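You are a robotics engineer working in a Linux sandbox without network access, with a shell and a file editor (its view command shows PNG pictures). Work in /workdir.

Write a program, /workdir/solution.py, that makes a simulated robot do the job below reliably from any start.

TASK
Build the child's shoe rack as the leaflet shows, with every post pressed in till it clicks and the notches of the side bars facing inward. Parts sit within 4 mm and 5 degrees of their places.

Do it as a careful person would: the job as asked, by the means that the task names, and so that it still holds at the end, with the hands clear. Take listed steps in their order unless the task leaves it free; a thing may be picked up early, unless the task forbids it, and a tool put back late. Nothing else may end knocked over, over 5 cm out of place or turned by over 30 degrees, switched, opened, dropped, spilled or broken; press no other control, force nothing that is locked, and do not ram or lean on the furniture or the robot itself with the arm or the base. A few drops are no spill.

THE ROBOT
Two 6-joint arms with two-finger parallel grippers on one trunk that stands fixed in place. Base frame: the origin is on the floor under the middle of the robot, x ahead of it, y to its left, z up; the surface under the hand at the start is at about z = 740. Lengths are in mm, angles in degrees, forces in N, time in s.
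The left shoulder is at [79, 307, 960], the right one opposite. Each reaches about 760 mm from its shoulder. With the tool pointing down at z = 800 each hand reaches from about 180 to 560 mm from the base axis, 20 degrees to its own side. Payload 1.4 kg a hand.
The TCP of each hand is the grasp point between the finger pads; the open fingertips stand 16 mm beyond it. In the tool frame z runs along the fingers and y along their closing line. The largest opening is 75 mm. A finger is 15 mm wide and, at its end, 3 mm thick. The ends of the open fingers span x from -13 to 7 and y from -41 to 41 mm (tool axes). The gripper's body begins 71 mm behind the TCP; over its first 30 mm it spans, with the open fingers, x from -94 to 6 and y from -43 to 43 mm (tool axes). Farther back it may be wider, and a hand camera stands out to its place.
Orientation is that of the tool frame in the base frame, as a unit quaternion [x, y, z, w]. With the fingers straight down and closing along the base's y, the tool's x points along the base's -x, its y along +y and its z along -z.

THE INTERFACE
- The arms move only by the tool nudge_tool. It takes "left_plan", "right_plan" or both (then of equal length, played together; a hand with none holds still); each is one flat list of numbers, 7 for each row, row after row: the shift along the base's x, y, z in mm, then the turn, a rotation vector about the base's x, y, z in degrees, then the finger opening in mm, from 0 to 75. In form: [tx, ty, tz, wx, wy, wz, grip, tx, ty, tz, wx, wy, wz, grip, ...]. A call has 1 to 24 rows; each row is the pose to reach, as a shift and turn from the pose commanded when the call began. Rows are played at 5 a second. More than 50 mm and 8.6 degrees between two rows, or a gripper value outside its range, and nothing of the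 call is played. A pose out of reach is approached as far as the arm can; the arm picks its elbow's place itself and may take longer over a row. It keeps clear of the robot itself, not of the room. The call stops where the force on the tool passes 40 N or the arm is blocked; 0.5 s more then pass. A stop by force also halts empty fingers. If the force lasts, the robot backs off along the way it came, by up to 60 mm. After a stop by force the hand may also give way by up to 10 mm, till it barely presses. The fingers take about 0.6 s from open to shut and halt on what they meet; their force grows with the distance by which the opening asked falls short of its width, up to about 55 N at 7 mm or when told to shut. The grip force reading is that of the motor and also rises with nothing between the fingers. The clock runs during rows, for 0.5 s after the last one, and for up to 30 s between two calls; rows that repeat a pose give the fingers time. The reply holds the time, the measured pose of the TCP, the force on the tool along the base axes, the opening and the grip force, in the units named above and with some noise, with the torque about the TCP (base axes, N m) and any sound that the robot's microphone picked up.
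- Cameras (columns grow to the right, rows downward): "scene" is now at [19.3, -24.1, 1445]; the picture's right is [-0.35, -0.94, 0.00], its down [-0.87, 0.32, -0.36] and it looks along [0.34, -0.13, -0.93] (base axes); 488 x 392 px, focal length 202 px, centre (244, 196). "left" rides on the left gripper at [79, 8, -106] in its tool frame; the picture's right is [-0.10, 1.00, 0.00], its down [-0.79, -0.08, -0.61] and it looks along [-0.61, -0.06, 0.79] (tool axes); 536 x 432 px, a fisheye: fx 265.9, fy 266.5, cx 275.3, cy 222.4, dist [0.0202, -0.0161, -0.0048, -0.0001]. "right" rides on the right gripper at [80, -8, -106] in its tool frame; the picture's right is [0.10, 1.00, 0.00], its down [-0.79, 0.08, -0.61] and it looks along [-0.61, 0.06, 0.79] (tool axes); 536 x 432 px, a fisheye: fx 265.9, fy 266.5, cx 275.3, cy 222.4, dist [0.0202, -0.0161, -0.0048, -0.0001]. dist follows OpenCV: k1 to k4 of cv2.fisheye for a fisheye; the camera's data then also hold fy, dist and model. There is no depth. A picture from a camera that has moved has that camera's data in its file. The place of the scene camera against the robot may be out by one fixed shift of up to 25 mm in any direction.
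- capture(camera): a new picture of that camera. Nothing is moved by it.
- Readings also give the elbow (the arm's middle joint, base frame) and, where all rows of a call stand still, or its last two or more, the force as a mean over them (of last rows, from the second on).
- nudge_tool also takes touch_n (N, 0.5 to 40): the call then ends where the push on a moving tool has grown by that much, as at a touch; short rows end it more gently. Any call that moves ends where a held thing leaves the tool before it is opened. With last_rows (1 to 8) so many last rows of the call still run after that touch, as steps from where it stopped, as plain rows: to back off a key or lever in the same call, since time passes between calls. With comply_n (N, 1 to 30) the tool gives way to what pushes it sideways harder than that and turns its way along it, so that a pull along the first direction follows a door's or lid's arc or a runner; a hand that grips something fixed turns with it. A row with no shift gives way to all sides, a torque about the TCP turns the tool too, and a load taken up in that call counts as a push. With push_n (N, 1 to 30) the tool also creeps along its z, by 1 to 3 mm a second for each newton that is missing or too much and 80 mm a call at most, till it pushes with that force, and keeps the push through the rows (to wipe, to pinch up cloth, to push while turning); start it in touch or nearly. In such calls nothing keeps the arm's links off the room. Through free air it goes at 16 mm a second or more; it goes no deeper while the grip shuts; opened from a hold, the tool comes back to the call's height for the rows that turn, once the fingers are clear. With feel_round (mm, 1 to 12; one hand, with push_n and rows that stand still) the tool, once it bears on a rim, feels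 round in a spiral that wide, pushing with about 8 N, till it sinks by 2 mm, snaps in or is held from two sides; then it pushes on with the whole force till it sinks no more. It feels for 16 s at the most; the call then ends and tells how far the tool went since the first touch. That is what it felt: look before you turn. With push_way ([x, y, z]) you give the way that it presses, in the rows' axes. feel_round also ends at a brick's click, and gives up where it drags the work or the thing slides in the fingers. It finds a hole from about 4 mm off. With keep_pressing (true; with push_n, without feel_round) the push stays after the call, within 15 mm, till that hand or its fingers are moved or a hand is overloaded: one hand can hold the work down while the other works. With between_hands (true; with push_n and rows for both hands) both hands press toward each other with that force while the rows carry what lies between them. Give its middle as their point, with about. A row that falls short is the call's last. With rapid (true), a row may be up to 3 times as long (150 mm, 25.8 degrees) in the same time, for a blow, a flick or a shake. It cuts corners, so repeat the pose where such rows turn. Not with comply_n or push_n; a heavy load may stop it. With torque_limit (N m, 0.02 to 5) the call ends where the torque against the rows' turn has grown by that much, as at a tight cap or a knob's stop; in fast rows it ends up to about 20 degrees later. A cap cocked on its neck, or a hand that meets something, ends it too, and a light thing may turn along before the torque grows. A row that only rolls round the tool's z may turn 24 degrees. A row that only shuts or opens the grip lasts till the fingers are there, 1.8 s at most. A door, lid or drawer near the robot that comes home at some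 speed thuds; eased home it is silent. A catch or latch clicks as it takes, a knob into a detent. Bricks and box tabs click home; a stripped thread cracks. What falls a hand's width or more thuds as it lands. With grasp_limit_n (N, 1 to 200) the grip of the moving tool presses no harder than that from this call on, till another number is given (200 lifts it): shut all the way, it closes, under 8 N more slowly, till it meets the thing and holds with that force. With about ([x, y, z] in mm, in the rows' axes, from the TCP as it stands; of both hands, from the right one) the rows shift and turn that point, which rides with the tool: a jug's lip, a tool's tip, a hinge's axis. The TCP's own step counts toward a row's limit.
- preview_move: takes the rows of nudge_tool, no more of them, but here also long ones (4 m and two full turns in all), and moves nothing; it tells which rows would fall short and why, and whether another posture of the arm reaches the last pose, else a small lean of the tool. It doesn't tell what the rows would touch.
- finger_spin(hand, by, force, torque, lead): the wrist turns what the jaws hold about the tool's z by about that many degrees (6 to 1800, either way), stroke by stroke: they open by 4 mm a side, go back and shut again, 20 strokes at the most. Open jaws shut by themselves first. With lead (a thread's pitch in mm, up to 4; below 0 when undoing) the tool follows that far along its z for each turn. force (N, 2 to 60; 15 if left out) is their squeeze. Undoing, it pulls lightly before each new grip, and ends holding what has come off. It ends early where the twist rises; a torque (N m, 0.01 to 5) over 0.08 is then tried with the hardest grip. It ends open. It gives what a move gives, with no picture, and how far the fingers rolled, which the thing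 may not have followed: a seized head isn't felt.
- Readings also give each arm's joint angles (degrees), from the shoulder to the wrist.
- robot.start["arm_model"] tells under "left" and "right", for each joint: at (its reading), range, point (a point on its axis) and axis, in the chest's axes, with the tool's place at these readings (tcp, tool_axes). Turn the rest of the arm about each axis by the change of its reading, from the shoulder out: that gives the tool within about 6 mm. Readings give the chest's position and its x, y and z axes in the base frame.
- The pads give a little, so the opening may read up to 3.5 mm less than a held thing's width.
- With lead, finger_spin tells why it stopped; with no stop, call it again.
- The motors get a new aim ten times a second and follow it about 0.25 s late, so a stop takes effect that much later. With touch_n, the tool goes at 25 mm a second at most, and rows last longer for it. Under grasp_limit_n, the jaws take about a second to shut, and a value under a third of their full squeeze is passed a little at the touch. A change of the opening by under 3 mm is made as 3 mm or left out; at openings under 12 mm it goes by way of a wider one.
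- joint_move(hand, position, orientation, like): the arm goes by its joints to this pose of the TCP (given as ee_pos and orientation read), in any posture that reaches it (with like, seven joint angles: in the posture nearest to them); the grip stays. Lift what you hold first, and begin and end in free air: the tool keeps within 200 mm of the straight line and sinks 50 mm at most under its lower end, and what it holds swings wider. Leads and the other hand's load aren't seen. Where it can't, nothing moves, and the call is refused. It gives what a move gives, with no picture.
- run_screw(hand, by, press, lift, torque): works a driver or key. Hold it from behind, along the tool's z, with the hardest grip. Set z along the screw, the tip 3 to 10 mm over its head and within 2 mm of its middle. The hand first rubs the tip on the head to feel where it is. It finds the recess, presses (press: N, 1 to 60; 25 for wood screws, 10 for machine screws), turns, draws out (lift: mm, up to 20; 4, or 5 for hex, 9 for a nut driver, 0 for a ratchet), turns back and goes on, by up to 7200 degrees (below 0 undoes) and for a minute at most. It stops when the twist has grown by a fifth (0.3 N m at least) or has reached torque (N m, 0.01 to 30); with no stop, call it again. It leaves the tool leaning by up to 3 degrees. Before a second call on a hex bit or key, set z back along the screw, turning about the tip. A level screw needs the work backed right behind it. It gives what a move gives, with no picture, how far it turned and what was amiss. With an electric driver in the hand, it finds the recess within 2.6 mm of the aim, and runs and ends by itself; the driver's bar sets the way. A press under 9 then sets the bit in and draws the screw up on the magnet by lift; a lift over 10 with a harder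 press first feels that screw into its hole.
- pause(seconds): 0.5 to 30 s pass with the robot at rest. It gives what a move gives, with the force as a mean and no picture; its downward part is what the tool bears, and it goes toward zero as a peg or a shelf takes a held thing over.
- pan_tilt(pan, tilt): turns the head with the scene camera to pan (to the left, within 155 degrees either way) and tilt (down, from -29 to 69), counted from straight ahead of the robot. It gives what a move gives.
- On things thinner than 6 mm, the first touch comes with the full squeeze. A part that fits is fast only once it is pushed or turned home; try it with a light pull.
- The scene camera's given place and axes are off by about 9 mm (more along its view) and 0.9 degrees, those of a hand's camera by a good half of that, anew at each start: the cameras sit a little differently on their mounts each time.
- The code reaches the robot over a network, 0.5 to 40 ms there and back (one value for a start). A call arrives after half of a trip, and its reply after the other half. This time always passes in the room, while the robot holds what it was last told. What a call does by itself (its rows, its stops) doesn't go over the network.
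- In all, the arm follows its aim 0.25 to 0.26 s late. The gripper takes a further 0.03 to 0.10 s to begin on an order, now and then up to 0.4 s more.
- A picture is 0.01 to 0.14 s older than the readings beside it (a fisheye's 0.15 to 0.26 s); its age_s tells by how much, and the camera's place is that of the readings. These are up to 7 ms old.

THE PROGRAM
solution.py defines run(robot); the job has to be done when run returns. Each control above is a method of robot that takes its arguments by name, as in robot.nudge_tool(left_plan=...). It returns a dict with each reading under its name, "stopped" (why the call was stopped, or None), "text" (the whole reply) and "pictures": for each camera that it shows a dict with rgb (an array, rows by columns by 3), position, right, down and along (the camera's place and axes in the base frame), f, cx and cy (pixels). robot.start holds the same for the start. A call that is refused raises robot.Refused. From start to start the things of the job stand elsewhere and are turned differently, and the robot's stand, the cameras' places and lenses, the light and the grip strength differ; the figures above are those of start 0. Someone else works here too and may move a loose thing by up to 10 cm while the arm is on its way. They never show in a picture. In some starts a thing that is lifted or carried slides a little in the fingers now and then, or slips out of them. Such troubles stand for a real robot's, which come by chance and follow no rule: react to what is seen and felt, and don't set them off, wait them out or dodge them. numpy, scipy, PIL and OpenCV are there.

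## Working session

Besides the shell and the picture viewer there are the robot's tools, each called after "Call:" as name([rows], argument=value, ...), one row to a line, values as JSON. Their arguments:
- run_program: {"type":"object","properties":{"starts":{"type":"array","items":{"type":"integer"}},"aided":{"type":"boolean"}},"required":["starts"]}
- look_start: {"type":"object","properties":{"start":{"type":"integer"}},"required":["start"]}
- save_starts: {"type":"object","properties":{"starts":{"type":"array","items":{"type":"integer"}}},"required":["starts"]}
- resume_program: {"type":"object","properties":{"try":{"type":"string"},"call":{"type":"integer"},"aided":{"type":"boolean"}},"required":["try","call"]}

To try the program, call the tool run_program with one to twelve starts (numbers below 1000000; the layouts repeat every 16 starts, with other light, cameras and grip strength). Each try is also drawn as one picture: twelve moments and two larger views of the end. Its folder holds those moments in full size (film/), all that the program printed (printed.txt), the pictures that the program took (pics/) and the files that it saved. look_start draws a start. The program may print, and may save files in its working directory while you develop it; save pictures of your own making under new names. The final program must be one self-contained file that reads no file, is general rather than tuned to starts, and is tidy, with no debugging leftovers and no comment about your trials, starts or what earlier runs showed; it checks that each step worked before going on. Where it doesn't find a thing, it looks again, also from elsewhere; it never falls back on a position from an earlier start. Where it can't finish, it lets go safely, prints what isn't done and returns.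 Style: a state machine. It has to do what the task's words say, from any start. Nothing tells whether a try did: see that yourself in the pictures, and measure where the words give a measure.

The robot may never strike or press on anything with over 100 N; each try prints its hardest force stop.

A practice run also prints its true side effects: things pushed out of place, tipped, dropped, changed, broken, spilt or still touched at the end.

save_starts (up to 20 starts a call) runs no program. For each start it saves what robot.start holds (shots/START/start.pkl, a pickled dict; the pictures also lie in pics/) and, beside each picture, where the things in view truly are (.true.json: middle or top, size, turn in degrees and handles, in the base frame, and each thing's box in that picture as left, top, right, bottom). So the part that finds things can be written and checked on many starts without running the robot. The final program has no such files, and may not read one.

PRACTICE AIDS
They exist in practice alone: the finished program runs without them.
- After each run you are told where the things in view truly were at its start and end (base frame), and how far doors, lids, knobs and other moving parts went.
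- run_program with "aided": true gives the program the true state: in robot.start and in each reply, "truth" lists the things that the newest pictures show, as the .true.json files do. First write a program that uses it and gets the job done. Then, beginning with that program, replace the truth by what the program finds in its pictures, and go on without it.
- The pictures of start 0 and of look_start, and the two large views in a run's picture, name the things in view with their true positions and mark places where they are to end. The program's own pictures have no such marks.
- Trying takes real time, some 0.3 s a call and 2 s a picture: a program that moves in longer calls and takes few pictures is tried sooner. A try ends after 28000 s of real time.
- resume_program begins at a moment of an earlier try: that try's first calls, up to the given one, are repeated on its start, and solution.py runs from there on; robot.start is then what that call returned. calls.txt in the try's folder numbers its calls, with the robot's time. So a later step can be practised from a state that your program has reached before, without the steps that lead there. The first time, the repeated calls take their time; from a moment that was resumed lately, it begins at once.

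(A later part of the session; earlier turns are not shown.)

```bash
cd /workdir && cat src/e_room.py src/f_arm.py
```

```text
# ---------------------------------------------------------------- keeping clear

class Room:
    """What the arms must keep clear of, and ways round it."""

    FAR, ENOUGH = 45.0, 18.0

    def __init__(self, belief):
        self.belief = belief
        self.window, self.leaflet_end = 560.0, 0.0
        self.low = self.high = None
        self.filled, self.gone = (), ()
        self.random = np.random.default_rng(1)

    @contextlib.contextmanager
    def foreseen(self, filled, gone):
        """For a while, some seats count as filled and the loose things of some kinds as gone."""
        self.filled, self.gone = filled, gone
        try:
            yield
        finally:
            self.filled, self.gone = (), ()

    def obstacles(self, ignore):
        things = [t for t in self.belief.known() if not (t in ignore or t.hand or t.kind in self.gone and not t.built)]
        return [(t.kind, t.pose) for t in things] + [(s.kind, self.belief.shelf.pose @ s.pose) for s in self.filled]

    def take_stock(self):
        """Only the part of the table on which the kit lies is taken to be free of other things."""
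        points = np.vstack([apply(t.pose, t.kind.shape.points)[:, :2] for t in self.belief.known() if not t.hand]
                           + ([] if self.low is None else [[self.low, self.high]]))
        self.low, self.high = points.min(0), points.max(0)

    @staticmethod
    def trunk(P):
        """Distance from the robot's mast and from the plate that bears its arms."""
        beyond = np.stack([P[..., 0] - 160, P[..., 2] - 860], -1)
        return np.minimum(norm(np.maximum(beyond, 0)) + np.minimum(beyond.max(-1), 0), norm(P[..., :2]) - 70)

    def walls(self, P):
        """Distance from the table, the window, the leaflet and the robot's trunk."""
        x, y, height = P[..., 0], P[..., 1], P[..., 2] - TABLE
        leaflet = np.maximum(self.window - LEAFLET_LEAN * (1 - height / LEAFLET_HEIGHT) - x, y - self.leaflet_end)
        return np.min([height, self.window - x, leaflet, self.trunk(P)], 0)

    def unknown(self, P):
        """Distance from where other things may stand about."""
        y, height = P[..., 1], P[..., 2] - TABLE
        if self.low is None:
            return height - 135
        beyond = np.maximum(y - self.high[1], self.low[1] - y)
        return np.minimum(np.maximum(28 - beyond, height - 70), np.maximum(150 - beyond, height - 215))

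    def distance(self, balls, ignore=()):
        """Distance of each ball from the room and from the things that no hand holds, up to FAR."""
        flat = balls.reshape(-1, 4)
        centres, radii = flat[:, :3], flat[:, 3]
        unknown = self.unknown(centres) - radii
        gaps = np.minimum(self.walls(centres), np.maximum(unknown, 3 + 0.06 * unknown) + radii)
        low = np.flatnonzero(centres[:, 2] - radii < TABLE + 270 + self.FAR)
        lows, highs = (centres[low] + k * (radii[low, None] + self.FAR) for k in (-1, 1))
        for kind, T in self.obstacles(ignore):
            corners = apply(T, kind.shape.corners)
            near = low[np.all((highs > corners.min(0)) & (lows < corners.max(0)), 1)]
            if len(near):
                gaps[near] = np.minimum(gaps[near], kind.solid.distance(apply(inv(T), centres[near])))
        return np.minimum(gaps - radii, self.FAR).reshape(balls.shape[:-1])

    def body(self, hand, q, opening, load=None):
        """The balls of an arm and of its load, each grown by the room that it is to be given."""
        kin = self.belief.kin[hand]
        balls, room = arm_balls(kin, q, opening)
        balls[..., 3] += room
        if load:
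            balls = np.concatenate([moved_balls(kin.forward(q) @ load.pose, load.kind.balls), balls], -2)
        return balls

    def own_gap(self, balls):
        """How far the hand of an arm's body is from the trunk and from that arm's shoulder."""
        hand = balls[..., :-LINK_BALLS, :]
        return np.minimum(ball_gaps(hand, balls[..., -3:, :]) + 20, np.min(self.trunk(hand[..., :3]) - hand[..., 3], -1))

    def clearance(self, hand, q, opening, load=None, ignore=(), alone=False):
        """The least distance of the arm from anything, for an array of postures."""
        balls = self.body(hand, q, opening, load)
        gaps = self.distance(balls[..., :-UPPER_ARM, :], ignore).min(-1)
        gaps = np.minimum(gaps, self.own_gap(balls))
        if not alone:
            belief, other = self.belief, OTHER[hand]
            load = belief.held(other)
            others = self.body(other, belief.angles(other), belief.opening[other], None if load in ignore else load)
            gaps = np.minimum(gaps, ball_gaps(balls, others))
        return gaps

    def stops(self, kin, ends, count):
        """Postures that a way between two ends may pass: above and about the ends, and high up between them."""
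        random, T = self.random, kin.forward(ends)
        back = unit((kin.points[0] - T[:, :3, 3]) * [1, 1, 0])
        rise, pull = random.uniform([10, -0.2], [240, 0.7], (count, 2, 2)).T
        aside = random.normal(0, 1, (count, 2, 3)) * [1, 1, 0] * random.uniform(0, 90, (count, 2, 1))
        raised = kin.inverse(shifted(np.array([T] * count), rise.T[..., None] * (UP + pull.T[..., None] * back) + aside))
        turned_about = raised + random.normal(0, 1, raised.shape) * random.uniform(0, 25 * DEG, (count, 2, 1))
        hubs = ends[0] + random.uniform(-0.2, 1.2, (2 * count, 6)) * (ends[1] - ends[0])
        hubs += random.normal(0, 12 * DEG, hubs.shape)
        hubs[:count, 1:3] = random.uniform([-15, 55], [30, 110], (count, 2)) * DEG
        lines = kin.inverse(np.array([shifted(T, d * (UP + k * back)) for d in range(40, 300, 40) for k in (0, 0.5)]))
        stops = np.vstack([lines.reshape(-1, 6), raised.reshape(-1, 6), turned_about.reshape(-1, 6), hubs])
        stops = stops[kin.margin(stops) > 4]
        _, y, z = kin.forward(stops)[:, :3, 3].T
        return stops[(np.abs(y) < 560) & (z < 1330)]

    def route(self, hand, goal, opening):
        """Postures that lead from where the arm is to the goal, clear of everything; None if there are none.

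        The shortest way over a net of stops is tested leg by leg, and each leg that is not free is struck out.
        """
        kin, load = self.belief.kin[hand], self.belief.held(hand)
        ends = np.array([self.belief.angles(hand), goal])
        tight = self.clearance(hand, ends, opening, load)

        def apart(a, b):
            return norm((a[:, None] - b) * [1.5, 1.5, 1, 0.7, 0.7, 0.6]) / DEG + 1e-3

        def free(q, allowance):
            needed = np.minimum((tight + 0.7 * apart(q, ends)).min(1) - 3, self.ENOUGH - allowance)
            return self.clearance(hand, q, opening, load) > needed

        for count, longest, allowance in ((12, 500, 0), (50, 110, 0), (100, 80, 8), (150, 80, 14)):
            stops = self.stops(kin, ends, count)
            stops = np.vstack([ends, stops[free(stops, allowance)]])
            lengths = apart(stops, stops)
            costs, tested = np.where(lengths < longest, lengths + 15, 0), set()
            while len(tested) < 100 + 6 * count:
                before, way = dijkstra(costs, indices=1, return_predecessors=True)[1], [0]
                while way[-1] > 1 or len(way) == 1:
                    way.append(before[way[-1]])
                if way[-1] != 1:
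                    break
                for i, j in set(zip(way, way[1:])) - tested:
                    tested |= {(i, j), (j, i)}
                    if not free(np.linspace(stops[i], stops[j], int(lengths[i, j] / 1.8) + 2), allowance).all():
                        costs[i, j] = costs[j, i] = 0
                        break
                else:
                    return list(stops[way[1:-1]])
        return None
# ---------------------------------------------------------------- driving an arm

class Arm:
    """One soft arm. Each joint stops short of its aim by a band of friction, and each call blurs the aim a little.

    A small Kalman filter keeps track of the aim's error (a twist), the bands' widths and their middles.
    """

    STIFFNESS = np.array([80, 80, 80, 10, 10, 10]) * 1000.0
    FRICTION = np.array([0.3, 0.45, 1.05, 1.3, 1.0, 0.75]) * DEG
    PLAY_TAKEN = np.array([0.15, 0.6, 0.5, 0.6, 0.5, 0.4]) * DEG
    LEAST_RUN = np.array([0.4, 0.8, 0.8, 1, 1, 1]) * DEG
    RUN_UP = 18.0

    def __init__(self, robot, hand, belief, arms):
        self.robot, self.hand, self.belief, self.arms = robot, hand, belief, arms
        self.kin = belief.kin[hand]
        self.friction, self.middle = self.FRICTION.copy(), np.zeros(6)
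        self.P = np.diag(np.r_[np.zeros(6), 0.25 * self.FRICTION, 0.12 * self.FRICTION] ** 2)
        self.sides, self.opening, self.clicks, self.creeping = np.ones(6), WIDE, 0, False
        self.read(robot.start)
        self.restart()
        belief.moved(hand, self.q, np.zeros(6), self.width)

    def read(self, reply):
        """Takes the joint angles, sharpened by the finer reading of the tool's pose."""
        q = np.array(reply[self.hand + "_joint angles"])[JOINTS] * DEG
        T = pose(Rotation.from_quat(reply[self.hand + "_orientation"]).as_matrix(), reply[self.hand + "_ee_pos"])
        weights = np.array([10, 10, 10, 1000, 1000, 1000.0])
        A = self.kin.jacobian(q, T[:3, 3]) * weights[:, None]
        miss = weights * between(self.kin.forward(q), T)
        self.q = q + np.linalg.solve(A.T @ A + np.eye(6) / (0.03 * DEG) ** 2, A.T @ miss)
        self.width = reply[self.hand + "_grip_width"]

    def take_clicks(self):
        clicks, self.clicks = self.clicks, 0
        return clicks

    def restart(self):
        """After a stop, and at the start, the arm aims at about where it is."""
        self.aim = self.q.copy()
        self.P[:6, :6] += spread(6, 1.5)

    # From the wanted readings to the aims.

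    def band(self, q):
        return self.friction + np.eye(6)[1] * 0.085 * DEG * abs(self.kin.weight_torque(q)[1])

    def bend(self, q, point, force):
        """How far the joints give when the tool exerts a force at a point."""
        return force @ self.kin.jacobian(q, point)[:3] / self.STIFFNESS

    def rest(self, q):
        """The aim that keeps the joints at q in the middle of their bands."""
        load = self.belief.held(self.hand)
        if not load:
            return q + self.middle
        return q + self.middle + self.bend(q, (self.kin.forward(q) @ load.pose)[:3, 3], load.kind.weight * UP)

    def aim_for(self, q, sides):
        return self.rest(q) + sides * self.band(q)

    def reading_for(self, q, sides):
        """The readings at which the joints truly stand at q."""
        if not np.isfinite(q).all():
            raise Trouble("a pose is out of reach")
        return q - self.belief.joint_error(self.hand, q, sides)

    def direction(self, start, end):
        """The side toward which each joint goes; one that hardly moves keeps its side."""
        return np.where(np.abs(end - start) > 0.12 * DEG, np.sign(end - start), self.sides)

    # Playing them.

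    def play(self, aims, blur=None):
        """Moves through the aims. With blur, how exactly a joint ends at its band's edge, the filter learns from it."""
        began, aims = self.q, np.clip(aims, *(self.kin.limits + [0.5 * DEG, -0.5 * DEG]).T)
        rows = [row for start, end in zip([self.aim, *aims], aims) for row in self.steps(start, end)]
        for i in range(0, len(rows), 24):
            self.send(rows[i:i + 24])
        if blur:
            self.learn(began, rows, blur)
        self.belief.moved(self.hand, self.q, self.lean(), self.width)

    def steps(self, start, end):
        """The fewest even steps from one aim to another that a row may take."""
        for count in itertools.count(int(np.abs(end - start).max() / DEG / 7) + 1):
            rows = np.linspace(start, end, count + 1)
            T = self.kin.forward(rows)
            turns = norm(logm(T[1:, :3, :3] @ np.swapaxes(T[:-1, :3, :3], 1, 2)))
            if norm(np.diff(T[:, :3, 3], axis=0)).max() < 40 and turns.max() < 7.5 * DEG:
                return rows[1:]

    def lean(self):
        return np.clip((self.aim - self.rest(self.q)) / self.PLAY_TAKEN, -1, 1)

    def send(self, rows):
        here = self.kin.forward(self.aim)
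        plan = [np.r_[between(here, T) / [1, 1, 1, DEG, DEG, DEG], self.opening] for T in self.kin.forward(np.array(rows))]
        plan = {self.hand + "_plan": np.ravel(plan).tolist()}
        try:
            if np.abs(np.array(rows) - self.aim).max() > 15 * DEG and "short" in self.robot.preview_move(**plan)["text"]:
                raise NoWay("the robot would not follow the way")
            reply = self.robot.nudge_tool(**plan)
        except self.robot.Refused as refusal:
            raise Trouble(f"a move was refused: {refusal}") from refusal
        short = re.search(r"out of reach[^\n]*?row (\d+)", reply["text"])
        self.aim, self.creeping = rows[int(short[1]) - 1 if short else -1], True
        self.P[:6, :6] += spread(10, 2.5) if short else spread(0.35, 0.08)
        self.heed(reply)
        if short:
            raise Trouble("a move fell short")

    def wait(self):
        """An arm goes on creeping for a moment after a move, and a picture is older than its readings."""
        if any(arm.creeping for arm in self.arms.values()):
            self.heed(self.robot.pause(seconds=0.5))
        for arm in self.arms.values():
            arm.creeping = False

    def heed(self, reply):
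        self.clicks += sum(len(re.findall("snap|click", line)) for line in reply["text"].splitlines() if "heard" in line)
        for arm in self.arms.values():
            arm.read(reply)
            if reply["stopped"]:
                arm.restart()
            self.belief.moved(arm.hand, arm.q, self.belief.lean[arm.hand], arm.width)
        if reply["stopped"]:
            raise Trouble(reply["stopped"])

    def learn(self, q, rows, blur):
        """Compares how far the joints lag behind their aim with what was expected."""
        band, offset, run = self.band(self.q), self.rest(self.q) - self.q, np.zeros(6)
        for aim in rows:
            step = np.clip(q, aim - offset - band, aim - offset + band) - q
            q, run = q + step, np.where(step * run < 0, 0, run) + step
        lag = self.aim - offset - self.q
        driven = (np.abs(run) > 0.25 * DEG) & ((self.aim - offset - q) * np.sign(run) > 0.9 * band)
        sides = np.where(driven, np.sign(run), np.sign(lag) * (np.abs(lag) > band))
        surprise = np.where(sides != 0, lag - sides * band, 0)
        T = self.kin.forward(self.q)
        J = self.kin.jacobian(self.q, T[:3, 3])
        J = np.linalg.inv(np.vstack([J[:3], T[:3, :3].T @ J[3:]]))
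        if np.abs(surprise).max() > 1.5 * DEG:
            self.P[:6, :6] += spread(15, 4)
        H = np.hstack([-J, np.diag(sides), np.eye(6)])
        noise = J @ spread(0.45, 0.05) @ J.T + np.diag(np.where(sides != 0, blur * self.FRICTION, 10 * DEG) ** 2)
        gain = self.P @ H.T @ np.linalg.inv(H @ self.P @ H.T + noise)
        step = gain @ surprise
        self.P -= gain @ H @ self.P
        self.P[6:, 6:] += np.diag(np.tile(0.015 * self.FRICTION, 2) ** 2)
        self.aim = self.aim + J @ step[:6]
        self.friction, self.middle = self.friction + step[6:12], self.middle + step[12:]

    # Kinds of move.

    def leg(self, start, goal):
        """Aims for a quick move from one true posture to another."""
        self.sides = self.direction(start, goal)
        first, last = (self.aim_for(self.reading_for(q, self.sides), self.sides) for q in (start, goal))
        return [first + 0.1 * (last - first), last, last]

    def legs(self, postures):
        postures = [self.belief.angles(self.hand), *postures]
        return [aim for start, goal in zip(postures, postures[1:]) for aim in self.leg(start, goal)]

    def travel(self, postures):
        aims = self.legs(postures)
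        self.play(aims + aims[-1:], 0.3)

    def settle(self, T, way, vias=()):
        """Comes to rest exactly at T: each joint makes its last run from a known side, as for going on along the way."""
        goal, before = self.kin.inverse(np.array([T, shifted(T, -self.RUN_UP * way)]))
        sides = self.direction(before, goal)
        lead = sides * np.maximum(np.abs(np.nan_to_num(goal - before)), self.LEAST_RUN)
        end = self.reading_for(goal, sides)
        aims = self.legs([*vias, goal - lead])[:-2]
        aims += [self.aim_for(end - lead, self.sides)] * 2
        self.sides = sides
        self.play(aims + [self.aim_for(end - k * lead, sides) for k in (2 / 3, 1 / 3, 0, 0, 0)], 0.08)

    def glide(self, T, way, length, step=8.0, blur=None):
        """Goes in a straight line along the way, for the given length, to T."""
        left = np.linspace(length, 0, int(length / step) + 2)
        postures = self.kin.inverse(np.array([shifted(T, -d * way) for d in left]))
        sides = self.sides = self.direction(postures[0], postures[-1])
        aims = []
        for q in postures[1:]:
            q = self.reading_for(q, sides)
            aims.append(np.where((q - self.q) * sides > 0.03 * DEG, self.aim_for(q, sides), self.aim_for(self.q, 0.6 * sides)))
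        self.play(aims + aims[-1:], blur)

    def withdraw(self, way, length):
        """Backs off in a straight line, as far as the arm reaches; once more if it has stayed well short."""
        start, lengths = self.belief.tool(self.hand), np.linspace(0, length, 7)
        reached = self.kin.margin(self.kin.inverse(np.array([shifted(start, d * way) for d in lengths])), 9) > 0
        length = lengths[np.cumprod(reached).sum() - 1] * reached[0]
        for _ in range(2):
            left = length - between(start, self.belief.tool(self.hand))[:3] @ way
            if left > 10:
                self.glide(shifted(start, length * way), way, left, 12, 0.3)

    def shove(self, T):
        """Makes for T, and leans on whatever holds the hand back."""
        first, last, _ = self.legs([self.kin.inverse(T)])
        self.play([*np.linspace(first, last, 4), last])

    def press(self, q, point, force):
        """Pushes straight down at a point, from the readings q at which the push is nil."""
        bend, band = self.bend(q, point, -force * UP), self.band(q)
        aim = q + self.middle + bend + np.clip(2 * bend / band, -1, 1) * band
        self.play([self.aim + k * (aim - self.aim) for k in (0.25, 0.5, 0.75, 1, 1, 1)])

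    def relax(self, q):
        aim = q + self.middle
        self.play([self.aim + k * (aim - self.aim) for k in (1 / 3, 2 / 3, 1, 1)])

    def grip(self, opening):
        self.opening = opening
        self.play([self.aim] * 2)
        if self.width < opening - 6:
            self.play([self.aim] * 4)
```

```bash
cd /workdir && cat src/g_plan.py
```

```text
# ---------------------------------------------------------------- choosing grasps, relays and viewpoints

Grasp = collections.namedtuple("Grasp", "pose opening cost firm")
Move = collections.namedtuple("Move", "cost action hand part place tool opening partner", defaults=[None])
HOVER = 55.0
SPINS = np.array([turn("z", angle) for angle in range(0, 360, 15)])


def pinch(point, azimuth, tilt, depth):
    """A hand that has the point on the middle line of its pads, this far beyond the TCP."""
    return tool(point, azimuth, tilt) @ at(6 - 0.4 * depth, 0, -depth)


def rod_grasps(opening, rows):
    return [Grasp(flip @ pinch([0, 0, along], 0, tilt, depth), opening, cost, True)
            for along, tilt, depth, cost in rows for flip in (np.eye(4), turn("y", 180))]


def bar_grasps(opening, rows):
    return [Grasp(turn("z", side) @ at(0, 0, 21) @ turn("y", roll) @ pinch([0, along, 0], 90, tilt, depth),
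                  opening, cost, not roll)
            for along, tilt, roll, depth, cost in rows for side in (0, 180)]


BAR_GRASPS = bar_grasps(38, [
    (0, 0, 0, 4, 0.1), (0, 15, 0, 4, 0), (0, 30, 0, 4, 0.3), (0, 45, 0, 4, 1), (0, -15, 0, 4, 0.6),
    (-21, 0, 0, 4, 0.8), (-21, 30, 0, 4, 0.8), (21, 0, 0, 4, 0.8), (-46, 15, 0, 4, 2), (-46, 45, 0, 4, 3.5),
    *[(along, tilt, 0, 8, 1.2) for along in (-21, 0, 21) for tilt in (-20, -10, 0)], (33, -8, 0, 8, 2), (33, 8, 0, 8, 2),
    *[(0, tilt, side * roll, 9, roll / 6) for tilt in (0, 20) for roll in (15, 26, 37) for side in (-1, 1)]])
BAR_GRASPS += bar_grasps(27, [(along, tilt, 0, 10, 3.5) for along in (-21, 0, 21) for tilt in (-15, 10)])
BAR_GRASPS += bar_grasps(44, [(along, tilt, roll, 10, 2) for roll in (-90, 90) for along, tilt in
                              ((-48, 45), (-48, 25), (-48, 0), (-21, 35), (0, 50), (21, 35), (21, -15), (48, -20))])
GRASPS = {
    POST: rod_grasps(36, [(42, 30, 0, 0), (42, 43, 0, 0.5), (42, 15, 0, 0.8), (33, 62, 9, 3), (33, 90, 9, 5),
                          (-33, 90, 9, 5), (33, -55, 9, 4)]),
    RAIL: rod_grasps(30, [(0, 90, 6, 0), (0, 70, 6, 0.5), (0, 110, 6, 0.5), (45, 90, 6, 1), (45, 70, 6, 1.3),
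                          (-45, 90, 6, 1), (0, 90, 10.5, 1.5), (45, 80, 10.5, 2.5), (-45, 90, 10.5, 2.5)]),
    MIDDLE_BAR: BAR_GRASPS, TOP_BAR: BAR_GRASPS}


def moved_with(kind, old, new, T):
    """Pose T, moved as a part has moved from old to new; a rod's turn about itself or end for end doesn't count."""
    if kind.round:
        a, b = old[:3, 2], new[:3, 2]
        new = pose(aligned(a, np.sign(a @ b) * b)[:3, :3] @ old[:3, :3], new[:3, 3])
    return new @ inv(old) @ T


def way_in(purpose, T):
    """The direction in which a hand comes to its pose."""
    if purpose == "meet":
        return T[..., :3, 2]
    across = T[..., :3, 1] * (purpose == "pick")
    return unit(across * across[..., 2:] - UP)


class Planner:
    """Rates hand poses by reach and clearance, and finds the cheapest chain of grasps that brings a part to its seat."""

    HAND_OVER = {POST: 3.0, RAIL: 3.0, MIDDLE_BAR: 8.0, TOP_BAR: 8.0}
    SET_DOWN, CHEAP, SQUEEZE = 4.0, 4.5, 8.0

    def __init__(self, belief, room, sight, start):
        self.belief, self.room, self.sight = belief, room, sight
        self.random, self.shunned, self.whim = np.random.default_rng(2), [], 0.0
        self.fields = {hand: View(hand, start["pictures"][hand]) for hand in HANDS}
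        for hand, field in self.fields.items():
            field.cover_hand(MOUNTS[hand], WIDE)
            field.open = cv2.erode(field.open, np.ones((21, 21)))

    def shun(self, move, cost):
        """Hand poses like those of a move that has failed cost more from now on."""
        self.shunned += [(m.hand, m.tool, cost) for m in (move, move.partner) if m]

    def rate(self, hand, T, opening, purpose, part):
        """The cost of each pose in an array: infinite if the hand can't come to it."""
        kin = self.belief.kin[hand]
        q = kin.inverse(np.array([shifted(T, -d * way_in(purpose, T)) for d in (0, 0.4 * HOVER, HOVER + 10)]))
        margin = kin.margin(q).min(0)
        cost = np.where(margin > 5, (np.maximum(22 - margin, 0) / 9) ** 2, np.inf)
        if purpose != "meet":
            cost[T[:, 2, 2] > -0.25] = np.inf
        i = np.flatnonzero(np.isfinite(cost))
        if len(i):
            gaps = self.room.clearance(hand, q[:, i], opening, ignore=[part], alone=True)
            gap = np.minimum(gaps.min(0), gaps[-1] - 6)
            cost[i] += np.where(gap > -self.SQUEEZE, (np.maximum(12 - gap, 0) / 6) ** 2 + (gap < 0) * (15 - 3 * gap), np.inf)
            cost[i] += (np.maximum(22 - gaps[-1], 0) / 9) ** 2
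            lever = kin.jacobian(q[0, i], T[i, :3, 3])[:, 2]
            give = np.sum(lever ** 2 / Arm.STIFFNESS, 1)
            cost[i] += (give / 5.5) ** 3 * (1 if purpose == "press" else 0.3) + 0.3 * (q[0, i, 5] / 1.5) ** 2
            if purpose == "press":
                aim = q[0, i] - 24 * lever / Arm.STIFFNESS
                cost[i] += 12 * ((kin.margin(aim) < 0) | (self.room.own_gap(self.room.body(hand, aim, opening)) < 0))
            if part.kind.round:
                cost[i] += (1 if purpose == "meet" else 12) * T[i, 2, 1] ** 2
        for _, failed, penalty in (entry for entry in self.shunned if entry[0] == hand):
            cost += penalty * np.exp(-np.sum(((T - failed)[:, :3] / [0.5, 0.5, 0.5, 50]) ** 2, (1, 2)))
        return cost + self.whim * self.random.random(len(cost))

    def options(self, hand, part, grasps, places, purpose, used=True):
        """For each place of a part and each grasp: the cost and pose of the hand, a rod being turned as suits best."""
        spins = SPINS if part.kind.round else SPINS[:1]
        T = np.array(places)[:, None, None] @ spins @ np.array([g.pose for g in grasps])[:, None]
        cost, openings = np.full(T.shape[:3], np.inf), np.array([g.opening for g in grasps])
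        for opening in set(openings):
            some = (openings == opening) & used
            cost[:, some] = self.rate(hand, T[:, some].reshape(-1, 4, 4), opening, purpose, part).reshape(cost[:, some].shape)
        return cost.min(2), np.take_along_axis(T, cost.argmin(2)[:, :, None, None, None], 2)[:, :, 0]

    def stations(self, kind):
        """Poses in the air at which a part may go from hand to hand."""
        level = aligned(kind.axis, np.array([0, 1.0, 0])) @ at(*-kind.shape.ball[:3])
        if kind.round:
            return [at(x, 0, z) @ turn("z", yaw + end) @ level
                    for x, z in ((300, 1080), (380, 1060), (350, 1150)) for yaw in (0, -25, 25) for end in (0, 180)]
        random = np.random.default_rng(round(10 * self.whim))
        draws = random.uniform([290, -50, 1060, 0, -1, 0], [420, 50, 1170, 360, 1, 360], (400, 6))
        return [at(x, y, z) @ turn("z", yaw) @ turn("x", np.arcsin(rise) / DEG) @ turn("y", roll) @ level
                for x, y, z, yaw, rise, roll in draws]

    def spots(self, part):
        """Poses for a bar on the table, with free room round them; rods would roll away."""
        if part.kind.round:
            return []
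        low, high = self.room.low + 20, self.room.high - 20
        steps = np.arange(2500)[:, None] * [0.81917, 0.67104, 0.5497] + self.whim
        places = np.r_[low, 0] + steps % 1 * np.r_[high - low, 360]
        places = np.array([at(x, y, TABLE) @ turn("z", angle) @ part.kind.rests[0] for x, y, angle in places])
        balls = moved_balls(places, part.kind.balls)
        inside = np.all((balls[..., :2] > low) & (balls[..., :2] < high), (1, 2))
        return places[inside][self.room.distance(balls[inside] + [0, 0, 14, 0], [part]).min(1) > 13][:300]

    @staticmethod
    def apart(kind, grasps):
        """For each two grasps: nothing if both hands fit on the part at once, else infinity."""
        hands = np.array([moved_balls(g.pose, hand_balls(g.opening + 10)[0]) for g in grasps])
        if kind.round:
            hands[..., 0], hands[..., 1] = norm(hands[..., :2]), 0
        return np.array([np.where(ball_gaps(hands, balls) > 14, 0, np.inf) for balls in hands])

    def relays(self, part, grasps, value, wanted, spots, stations):
        """Lowers the value of each grasp where a spot on the table, or the other hand at a station, helps.

        Returns the first moves of these ways, and the cost of going on from each spot.
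        Without stations, only the handy grasps and the wanted ones are followed up.
        """
        moves, onward, price = {}, np.zeros(0), np.array([g.cost for g in grasps])
        apart = self.apart(part.kind, grasps) if len(stations) else None
        used = {hand: wanted[hand] | (price < 1) | bool(len(stations)) for hand in HANDS}
        air, table = ({hand: self.options(hand, part, grasps, places, purpose, used[hand]) for hand in HANDS if len(places)}
                      for places, purpose in ((stations, "meet"), (spots, "pick")))
        for _, hand in itertools.product(range(3), HANDS):
            other = OTHER[hand]
            if table:
                onward = np.min([(table[h][0] + price + value[h]).min(1) for h in HANDS], 0)
                total = table[hand][0] + onward[:, None] + self.SET_DOWN
                for g in np.flatnonzero(total.min(0) < value[hand]):
                    s = total[:, g].argmin()
                    value[hand][g] = total[s, g]
                    moves[hand, g] = Move(total[s, g], "set_down", hand, part, spots[s], table[hand][1][s, g], grasps[g].opening)
            for g in range(len(grasps)) if air else ():
                total = air[hand][0][:, g, None] + apart[g] + air[other][0] + price + value[other] + self.HAND_OVER[part.kind]
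                s, k = np.unravel_index(total.argmin(), total.shape)
                if total[s, k] < value[hand][g]:
                    T, value[hand][g] = air[hand][1][s, g], total[s, k]
                    place = T @ inv(grasps[g].pose)
                    partner = Move(0, "meet", other, part, place, air[other][1][s, k], grasps[k].opening + 10)
                    moves[hand, g] = Move(total[s, k], "hand_over", hand, part, place, T, grasps[g].opening + 10, partner)
        return moves, onward

    def helps(self, part):
        """Ever more help for a part, each with the cost above which it is worth weighing: spots, and stations."""
        spots = self.spots(part)
        if len(spots):
            yield self.CHEAP, spots, ()
        yield 12 if len(spots) else self.CHEAP, spots, self.stations(part.kind)

    def seatings(self, part, grasps, seat):
        """For each hand and grasp, the cost of bringing the part home; and the moves that do it."""
        place, value, moves = self.belief.shelf.pose @ seat.pose, {}, {}
        places = [place, place @ turn("y", 180)][:1 + part.kind.round]
        for hand in HANDS:
            cost, T = self.options(hand, part, grasps, places, "press" if part.kind is POST else "fit")
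            value[hand] = cost.min(0) + [0 if g.firm else np.inf for g in grasps]
            for g, end in enumerate(cost.argmin(0)):
                moves[hand, g] = Move(value[hand][g], "fit", hand, part, place, T[end, g], grasps[g].opening)
        return value, moves

    def pick(self, parts, seats, surcharges=None):
        """Shares the parts out among the seats: pairs of a seat and the move that takes up its part, the cheapest first."""
        grasps = GRASPS[parts[0].kind]
        price = np.array([g.cost for g in grasps])
        picks = {hand: [self.options(hand, part, grasps, [part.pose], "pick") for part in parts] for hand in HANDS}
        costs = np.array([[cost[0] + price for cost, _ in picks[hand]] for hand in HANDS])
        costs += 0 if surcharges is None else surcharges[:, None]
        wanted = dict(zip(HANDS, np.isfinite(costs).any(1)))
        values = [self.seatings(parts[0], grasps, seat)[0] for seat in seats]

        def share_out():
            totals = np.array([[costs[h] + value[hand] for h, hand in enumerate(HANDS)] for value in values])
            for s, p in zip(*linear_sum_assignment(totals.min((1, 3)).clip(max=100))):
                h, g = np.unravel_index(totals[s, :, p].argmin(), totals[s, :, p].shape)
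                T = picks[HANDS[h]][p][1][0, g]
                yield seats[s], Move(totals[s, h, p, g], "pick", HANDS[h], parts[p], parts[p].pose, T, grasps[g].opening)
        plans = list(share_out())
        for worth, *places in self.helps(parts[0]):
            if max(move.cost for _, move in plans) > worth:
                for value in values:
                    self.relays(parts[0], grasps, value, wanted, *places)
                plans = list(share_out())
        return sorted(plans, key=lambda plan: plan[1].cost)

    def carry(self, part, seat):
        """The best next move for a held part."""
        grasps = [self.present_grasp(part)] + GRASPS[part.kind]
        value, moves = self.seatings(part, grasps, seat)
        wanted = {hand: np.arange(len(grasps)) < (hand == part.hand) for hand in HANDS}
        for worth, *places in self.helps(part):
            if value[part.hand][0] > worth:
                moves.update(self.relays(part, grasps, value, wanted, *places)[0])
        return moves[part.hand, 0]

    @staticmethod
    def present_grasp(part):
        return Grasp(inv(part.pose), 46 if part.kind in BARS else GRASPS[part.kind][0].opening, np.inf, True)

    def holds(self, part, purpose):
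        """Each grasp of a part where it is, for each hand, with the move that takes it."""
        grasps = GRASPS[part.kind]
        for hand in HANDS:
            cost, T = self.options(hand, part, grasps, [part.pose], purpose)
            for g, grasp in enumerate(grasps):
                yield grasp, Move(cost[0, g] + grasp.cost, purpose, hand, part, part.pose, T[0, g], grasp.opening)

    def easiest(self, part, purpose):
        return min((move for _, move in self.holds(part, purpose)), key=lambda move: move.cost)

    def standing_aside(self, posts, bars):
        """For each loose post, a surcharge unless it is among those that most keep a hand from one of the bars."""
        gaps = np.full(len(posts), 20.0)
        for bar in bars:
            with self.room.foreseen((), (POST,)):
                move = self.easiest(bar, "pick")
            if self.easiest(bar, "pick").cost > move.cost + 3:
                q = self.belief.kin[move.hand].inverse(np.array([shifted(move.tool, rise * UP) for rise in (0, 25, HOVER)]))
                body = self.room.body(move.hand, q, move.opening).reshape(-1, 4)
                gaps = np.minimum(gaps, [ball_gaps(moved_balls(post.pose, POST.balls), body) for post in posts])
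        return np.minimum((gaps - gaps.min()) / 2, 10)

    def stow(self, bar, seat, future):
        """The next move toward standing a bar where it is easy to bring to its seat in the future."""
        grasps, moves = GRASPS[bar.kind], [Move(np.inf, "set_down", bar.hand, bar, None, None, 0)]
        with self.room.foreseen(future[0], ()):
            spots = self.spots(bar)
        with self.room.foreseen(*future):
            onward = self.relays(bar, grasps, self.seatings(bar, grasps, seat)[0], dict.fromkeys(HANDS, False), spots, ())[1]
        if bar.hand:
            holds = [(self.present_grasp(bar), moves[0]._replace(cost=0))]
        else:
            holds = sorted(self.holds(bar, "pick"), key=lambda hold: hold[1].cost)[:12]
        for grasp, move in holds if len(spots) else ():
            cost, T = self.options(move.hand, bar, [grasp], spots, "pick")
            total = move.cost + self.SET_DOWN + cost[:, 0] + onward
            s = total.argmin()
            move = move._replace(place=spots[s], tool=T[s, 0], opening=grasp.opening) if bar.hand else move
            moves.append(move._replace(cost=total[s]))
        return min(moves, key=lambda move: move.cost)

    def lookout(self, hand, points, distance, across=None, unlike=(), avoid=None, part=None):
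        """A pose from which the hand's camera has the points in plain view, if possible along a given line.

        It keeps off grazing views, which glare; and near the points, the outline of a given part is to stand out.
        """
        belief, kin, count, centre = self.belief, self.belief.kin[hand], 4000, points.mean(0)
        draws = self.random.uniform([-150, -15, -0.7, -0.8, 0.75], [150, 65, 0.7, 0.2, 1.5], (count, 5))
        azimuth, tilt, right, down, far = draws.T
        T = np.tile(np.eye(4), (count, 1, 1))
        T[:, :3, :3] = Rotation.from_euler("ZY", np.c_[azimuth, 180 - tilt], degrees=True).as_matrix()
        seen_at = apply(MOUNTS[hand], unit(np.c_[right, down, np.ones(count)]) * distance * far[:, None])
        T[:, :3, 3] = centre - (T[:, :3, :3] @ seen_at[..., None])[..., 0]
        T[0] = belief.tool(hand)
        q, cameras = kin.inverse(T), T @ MOUNTS[hand]
        P, rays = apply(np.linalg.inv(cameras), points), centre - cameras[:, :3, 3]
        shown = self.fields[hand].shows(P)
        score = -1.5 * np.abs(np.log(norm(rays) / distance)) + 0.8 * unit(P)[..., 2].min(1)
        score += 2 * np.abs(unit(rays) @ across) if across is not None else -unit(rays)[:, 2]
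        score -= (np.maximum(unit(rays)[:, 2] + 0.35, 0) / 0.22) ** 2
        score -= sum(1.5 * np.exp(-norm(cameras[:, :3, 3] - eye) / 90) for eye in unlike)
        score -= 0.15 * np.nan_to_num(norm(q - belief.angles(hand))) + 1e3 * (kin.margin(q) < 10)
        score -= np.nan_to_num(np.maximum(q[:, 4] / DEG - 125, 0) / 20) ** 2
        order = np.argsort(-score - 4 * shown.mean(1))[:500]
        order = order[score[order] > -100]
        if len(order) and avoid is not None:
            order = order[ball_gaps(self.room.body(hand, q[order], WIDE), avoid) > 55]
        order = order[self.room.clearance(hand, q[order], WIDE) > 25][:30] if len(order) else order
        for i in order:
            surroundings = self.sight.surroundings(hand, [part], cameras[i])
            shown[i] &= self.sight.unhidden(P[i] * 0.95, P[i] * 0.95, None, *surroundings)
            if part:
                X = belief.where(part)
                outline = self.sight.outline(self.fields[hand], part.kind, inv(cameras[i]) @ X, surroundings)[0]
                outline = outline[norm(apply(X, outline)[:, None] - points).min(1) < 40]
                ends = part.kind.round * np.sum(np.abs(outline[:, 2]) >= part.kind.length / 2)
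                score[i] += 3 * np.tanh(len(outline) / 25) + 2 * np.tanh(ends / 3)
        return T[order[np.argmax(score[order] + 4 * shown[order].mean(1))]] if len(order) else None
```

```bash
cd /workdir && sed -n 1,360p src/h_job.py
```

```text
# ---------------------------------------------------------------- the job

FORCES = {POST: (16, 20, 24, 28), MIDDLE_BAR: (10,), TOP_BAR: (10,), RAIL: (4,)}
RAIL_ENTRY = turn("y", -90) @ at(6.5 - RAIL.length / 2, 0, 3) @ turn("y", -3) @ at(RAIL.length / 2) @ turn("y", 90)
PECKS = np.vstack([0 * UP, 3 * RING[[0, 12, 4, 16, 8, 20]]])


class Seat:
    """Where a part belongs on the shelf, and how deep it goes in. It is done once a click or a look has borne that out."""

    def __init__(self, name, kind, T, depth):
        self.name, self.kind, self.pose, self.depth = name, kind, T, depth
        self.part, self.done = None, False
        self.tries = self.presses = self.relays = self.troubles = 0

    def empty(self):
        self.part, self.done, self.presses = None, False, 0


def leaflet():
    """The steps of the leaflet, each a list of seats. The shelf's x points to the robot's left, its y toward the robot."""
    steps = []
    for storey, (level, bar) in enumerate((("lower", MIDDLE_BAR), ("upper", TOP_BAR))):
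        up = at(0, 0, storey * STOREY)
        sides, rows = (("left", 1), ("right", -1)), (("far", -1), ("middle", 0), ("near", 1))
        steps.append([Seat(f"{level} {row} {side} post", POST, up @ at(x * SOCKET_X, y * SOCKET_Y, POST_MIDDLE), 18)
                      for row, y in rows if y for side, x in sides])
        steps.append([Seat(f"{side} {bar.name}", bar, up @ at(x * SOCKET_X, 0, BAR_FOOT) @ turn("z", 90 + 90 * x), 18)
                      for side, x in sides])
        steps.append([Seat(f"{level} {row} rail", RAIL, up @ at(0, y * NOTCH_PITCH, RAIL_MIDDLE) @ turn("y", 90), 15)
                      for row, y in rows])
    return steps


def feet(kind, T):
    """The lower end of an upright part, or both ends of a level one."""
    ends = apply(T, kind.ends)
    return ends[ends[:, 2] < ends[:, 2].min() + 50]


class Job:
    """The state machine. Each state is a method that returns the name of the next, or raises Trouble."""

    PATIENCE = 10
    PARKS = {"left": tool([300, 470, 1020], 35, 10), "right": tool([300, -470, 1020], -35, 10)}

    def __init__(self, robot):
        self.robot, self.belief, self.arms = robot, Belief(robot.start), {}
        self.room, self.sight = Room(self.belief), Sight(self.belief)
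        self.planner = Planner(self.belief, self.room, self.sight, robot.start)
        for hand in HANDS:
            self.arms[hand] = Arm(robot, hand, self.belief, self.arms)
            self.sight.find_fingers(hand, [View(hand, robot.start["pictures"][hand])])
        self.steps = leaflet()
        self.seat, self.move, self.later_seat, self.stowed = self.steps[0][0], None, None, []
        self.zones, self.reviews = {}, []

    def run(self, state="survey"):
        while state:
            try:
                state = getattr(self, state)()
            except Exception as trouble:
                print(f"{self.seat.name}, {state}: {trouble}")
                if state == "finish":
                    return
                if state in ("pick", "hand_over", "set_down", "fit", "lay"):
                    self.planner.shun(self.move, 6 if isinstance(trouble, NoWay) else 1)
                if state in ("fit", "lay", "secure", "press") and not isinstance(trouble, NoWay):
                    self.belief.shelf.misses = max(self.belief.shelf.misses, 1)
                self.seat.troubles += 1
                state = "finish" if self.seat.troubles > self.PATIENCE else "recover"

    # Getting about.

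    def claim(self, hand, T, force=0):
        """The room that an arm needs at T; to press, it has to aim far below."""
        kin = self.belief.kin[hand]
        q = kin.inverse(T)
        bend = self.arms[hand].bend(q, T[:3, 3], -force * UP)
        return self.room.body(hand, q + np.outer([0, 0.35, 0.7, 1.05], bend), 40, self.belief.held(hand)).reshape(-1, 4)

    def reach(self, hand, T, opening=None, way=None, claim=None):
        """Takes a hand to T, exactly if the way in is given. The other hand makes room, also for what is claimed."""
        belief, arm, other = self.belief, self.arms[hand], OTHER[hand]
        q = arm.kin.inverse(T)
        if arm.kin.margin(q) < 1:
            raise NoWay("a pose is out of reach")
        width = max(arm.width, opening or 0)
        may_park = not belief.held(other) and norm(between(belief.tool(other), self.PARKS[other])[:3]) > 60
        needed = np.vstack([self.claim(hand, T)] + ([] if claim is None else [claim]))
        crowded = may_park and ball_gaps(needed, self.room.body(other, belief.angles(other), WIDE)) < 40
        vias = None if crowded else self.room.route(hand, q, width)
        if vias is None and may_park and T is not self.PARKS[hand]:
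            self.reach(other, self.PARKS[other])
        if vias is None:
            vias = self.room.route(hand, q, width)
        if vias is None:
            raise NoWay(f"the {hand} arm finds no free way")
        if opening:
            arm.opening = opening
        if way is None:
            arm.travel([*vias, q])
        else:
            arm.settle(T, way, vias)
        self.check_load(hand)

    def write_off(self, part):
        """The part is not where it was believed to be: it will have to be looked for."""
        for seat in itertools.chain(*self.steps):
            if seat.part is part:
                seat.empty()
        self.belief.lose(part)

    def check_load(self, hand):
        part = self.belief.held(hand)
        if part and self.arms[hand].width < part.kind.width - 7:
            self.write_off(part)
            raise Trouble(f"the {part.kind.name} has slipped out of the fingers")

    def let_go(self, move, way):
        arm = self.arms[move.hand]
        arm.grip(move.opening)
        arm.withdraw(-way, HOVER)

    # Looking.

    def look(self, hand):
        """Takes a picture, corrects the belief by it, and looks in it for whatever is missing or has been moved."""
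        belief = self.belief
        self.arms[hand].wait()
        view = self.sight.view(hand, self.robot.capture(camera=hand)["pictures"][hand])
        self.sight.follow_known(view)
        self.sight.discover(view, (self.room.window - 480, self.room.window + 10))
        for thing in belief.known():
            patience = 1 if thing.kind is RAIL and not thing.seen else 3
            if thing.misses >= patience and thing.kind.width and not (thing.built or thing.hand):
                self.write_off(thing)
        if self.room.low is not None:
            self.room.take_stock()
        return view

    def look_at(self, hand, points, distance, **wishes):
        T = self.planner.lookout(hand, points, distance, **wishes)
        if T is None:
            return None
        try:
            self.reach(hand, T, WIDE)
        except NoWay:
            return None
        return self.look(hand)

    def look_over(self, hand, zone):
        """Looks at a patch of the table, each time from another side."""
        points = np.array([[min(zone[0] + x, self.room.window), zone[1] + y, TABLE + 20]
                           for x in (-110, 0, 110) for y in (-110, 0, 110)])
        view = self.look_at(hand, points, 330, unlike=self.zones[zone])
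        self.zones[zone].append(self.belief.camera(hand)[:3, 3])
        return view

    def misfit(self, part, place):
        """From each foot of a part to where it belongs."""
        gaps = feet(part.kind, place)[None] - feet(part.kind, self.belief.where(part))[:, None]
        return gaps[np.arange(len(gaps)), norm(gaps).argmin(1)]

    def unsure(self, part, axes=slice(0, 2)):
        """How well the feet of a part are known against the shelf, in mm: sideways unless other axes are named."""
        T = self.belief.where(part)
        doubt = self.belief.doubt(part, self.belief.thing_moves(self.belief.shelf))
        return max(np.sqrt(np.diag(carried(doubt, T, at(*foot)))[axes].sum()) for foot in feet(part.kind, T))

    def watch(self, hand, part, **wishes):
        """The hand looks at the feet of a post or bar, and at what bears them.

        It does so from the side, along the jaws if the part is held; but from above at a bar that may sit askew.
        """
        T = self.belief.where(part)
        across = self.belief.tool(part.hand)[:3, 1] if part.hand else T[:3, 0]
        if part.kind in BARS and self.unsure(part) > 2.5:
            across = 2 * UP
        rises, distance = ((-25, 0, 15), 210) if part.kind is POST else ((-100, -25, 0, 15), 240)
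        points = np.vstack([feet(part.kind, T) + rise * UP for rise in rises])
        return self.look_at(hand, points, distance, across=across, part=part, **wishes)

    def poll_rails(self, seats):
        """For both halves of the rail in each seat, the sum of what views from several sides say for and against it."""
        belief, eyes, votes = self.belief, [], np.zeros((len(seats), 2))
        for rise, hand in itertools.product((0.9, 0.65, 2.5, 1.2), HANDS):
            halves = [[apply(belief.shelf.pose @ seat.pose, np.outer([50, 140], way)) for way in (UP, -UP)] for seat in seats]
            points = np.array(halves)[(votes > -0.5) & (votes < 0.1)].reshape(-1, 3)
            if not len(points):
                break
            view = self.look_at(hand, points, 250, across=3 * unit(belief.shelf.pose[:3, 1] + rise * UP), unlike=eyes)
            eyes.append(belief.camera(hand)[:3, 3])
            if view and not belief.shelf.misses:
                votes += [self.sight.vote_on_rail(view, seat.part, belief.shelf.pose @ seat.pose) for seat in seats]
        return votes

    # Taking hold.

    def take_hold(self, move):
        """Comes up to a part, looks whether it still is where it was, and grips it."""
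        belief, arm, part = self.belief, self.arms[move.hand], move.part
        way = way_in(move.action, move.tool)
        T = moved_with(part.kind, move.place, belief.where(part), move.tool)
        claim = self.claim(move.hand, T, FORCES[part.kind][-1] * (move.action == "press"))
        self.reach(move.hand, shifted(T, -HOVER * way), move.opening, way, claim)
        if not part.base:
            self.belief.unsettle(part)
        seen = part.seen
        self.look(move.hand)
        if part.pose is not None and part.seen == seen and (part.misses or not part.built):
            self.reach(move.hand, shifted(T, -(HOVER + 35) * way), way=way)
            self.look(move.hand)
        if part.pose is None or part.misses:
            if part.pose is not None and not part.hand and not self.belief.shelf.misses:
                self.write_off(part)
            raise Trouble(f"the {part.kind.name} is not where it was")
        before, T = T, moved_with(part.kind, move.place, belief.where(part), move.tool)
        if norm(between(before, T) * [1, 1, 1, 60, 60, 60]) > 22:
            raise Trouble(f"the {part.kind.name} has been moved")
        for _ in range(3):
            arm.settle(T, way)
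            if norm(between(belief.tool(move.hand), T)[:3]) < 2.5:
                break
        arm.grip(0)
        if arm.width < part.kind.width - 3.6:
            self.let_go(move, way)
            if not part.hand:
                self.write_off(part)
            raise Trouble(f"the fingers missed the {part.kind.name}")

    def lay_in_jaws(self, part):
        """The jaws have squared the part up, unless their opening shows that it sits askew."""
        across = np.abs(part.pose[1, :3])
        width = part.kind.width if part.kind.round or across[0] > across[2] else 25.3
        if self.arms[part.hand].width < width - 0.3:
            self.belief.clamp(part)
        else:
            self.belief.loosen(part, self.belief.tool(part.hand), spread(2.5, 4))
            self.look(part.hand)

    # Putting in.

    def goal(self, place, shift):
        """The pose of the hand that brings its part to a shifted place, both given in the shelf's axes."""
        move, place = self.move, self.belief.shelf.pose @ shifted(place, shift)
        return moved_with(move.part.kind, move.tool @ move.part.pose, place, move.tool)

    def come_over(self, place):
        """Brings the held part over its seat and looks at the rack from that hand. Returns the room that the arm needs."""
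        move, seat = self.move, self.seat
        claim = self.claim(move.hand, self.goal(seat.pose, 0), FORCES[seat.kind][-1])
        self.reach(move.hand, self.goal(place, (seat.depth + 28) * UP), way=-UP, claim=claim)
        if seat.tries:
            self.lay_in_jaws(move.part)
        self.belief.unsettle(move.part)
        self.belief.unsettle(self.belief.shelf, 0.4)
        self.look(move.hand)
        return claim

    def check_goal(self):
        move, T = self.move, self.goal(self.seat.pose, 0)
        if self.belief.shelf.misses:
            raise Trouble("the shelf is not where it was")
        cost = self.planner.rate(move.hand, T[None], move.opening, "fit", move.part)[0]
        if norm(between(move.tool, T)[:3]) > 25 or np.isinf(cost):
            raise Trouble(f"the {move.part.kind.name} or the shelf has moved")

    def hover(self, place, height, good, lined_up=False):
        """Settles at a height over a place till the held part is in line with it, to about so many mm."""
        hand, part = self.move.hand, self.move.part
        for again in range(4):
            off = norm(self.misfit(part, self.belief.shelf.pose @ place)[:, :2]).max()
            if (again or lined_up) and off < good + 0.15 * again:
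                break
            self.arms[hand].settle(self.goal(place, height * UP), -UP)
            self.check_load(hand)

    def height(self):
        """How far the held part is above its seat, on the whole."""
        return -self.misfit(self.move.part, self.belief.shelf.pose @ self.seat.pose)[:, 2].mean()

    def lower(self, place, height):
        """Lowers the held part from a height into its seat; whether it went in. A post first feels for its socket."""
        arm, seat = self.arms[self.move.hand], self.seat
        if seat.kind is POST:
            arm.glide(self.goal(place, (seat.depth - 10) * UP), -UP, height - seat.depth + 10, 4.5)
            height = seat.depth - 10
            if self.height() > height + 5:
                return False
        arm.glide(self.goal(place, -0.5 * UP), -UP, height, 4.5)
        if seat.kind is POST:
            return arm.clicks or self.height() < 7
        return self.is_seen_in() or self.push_on(8) or seat.tries > 2 and self.push_on(13)

    def push_on(self, force):
        """Pushes a bar that has caught on its way down the posts; whether that brings it home."""
        belief, arm = self.belief, self.arms[self.move.hand]
        gaps = self.misfit(self.move.part, belief.shelf.pose @ self.seat.pose)
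        if belief.shelf.misses or norm(gaps[:, :2]).max() > 6 or np.ptp(gaps[:, 2]) > 8:
            return False
        arm.press(arm.q, belief.tool(arm.hand)[:3, 3], force)
        arm.relax(arm.q)
        return self.is_seen_in()

    def level_out(self):
        """A bar that has tipped on one post would wedge if it were pulled straight up; so its low end is lifted first."""
        heights = -self.misfit(self.move.part, self.belief.shelf.pose @ self.seat.pose)[:, 2]
        if 4 < np.ptp(heights) < 25 and not self.belief.shelf.misses:
            self.arms[self.move.hand].shove(self.goal(self.seat.pose, (heights.max() + 3) * UP))

    def is_seen_in(self):
        """Whether the held part has sunk into its seat; it may have tipped or missed, which only a picture tells."""
        belief, part = self.belief, self.move.part
        belief.jolt(part.hand)
        belief.unsettle(part, 0.6)
        belief.unsettle(belief.shelf, 0.4)
        self.look(OTHER[part.hand])
        belief.jolt(part.hand)
        gaps = self.misfit(part, belief.shelf.pose @ self.seat.pose) * ([3, 3, 1] if part.kind is POST else [0.65, 0.65, 1])
        return norm(gaps).max() < 7.5 and not belief.shelf.misses

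    def push_home(self, hand):
        """Presses a post ever harder till it clicks; a bar only needs a light push."""
        arm, seat = self.arms[hand], self.seat
        q, seat.presses = arm.q, seat.presses + 1
        try:
            for force in FORCES[seat.kind]:
                if not arm.clicks:
                    arm.press(q, self.belief.tool(hand)[:3, 3], force)
        except Trouble as trouble:
            print(f"{seat.name}: {trouble}")
        seat.done = arm.take_clicks() > 0 and seat.kind is POST
        self.belief.unsettle(self.belief.shelf, 0.7)
        try:
            arm.relax(q)
        except Trouble:
            with contextlib.suppress(Trouble):
                self.reach(OTHER[hand], self.PARKS[OTHER[hand]])
            with contextlib.suppress(Trouble):
                arm.relax(q)

    # Thinking ahead.

    def future_of(self, kind):
        """The seats for a kind of bar; and which seats will be filled, and which loose kinds used up, by its turn."""
        step = next(i for i, step in enumerate(self.steps) if step[0].kind is kind)
        filled = [seat for seat in itertools.chain(*self.steps[:step]) if not seat.part]
        return self.steps[step], (filled, (POST, MIDDLE_BAR) if kind is TOP_BAR else ())

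    def loose(self, *kinds):
        return [t for t in self.belief.of(*kinds) if t.pose is not None and not t.built]

    def rescue(self):
        """A seat and a move that takes up its bar ahead of its turn, or None.

        A bar is moved if the growing rack would put it out of reach, or if, once its posts are in,
        it would have to be set down and taken anew.
        """
        for kind in BARS:
```

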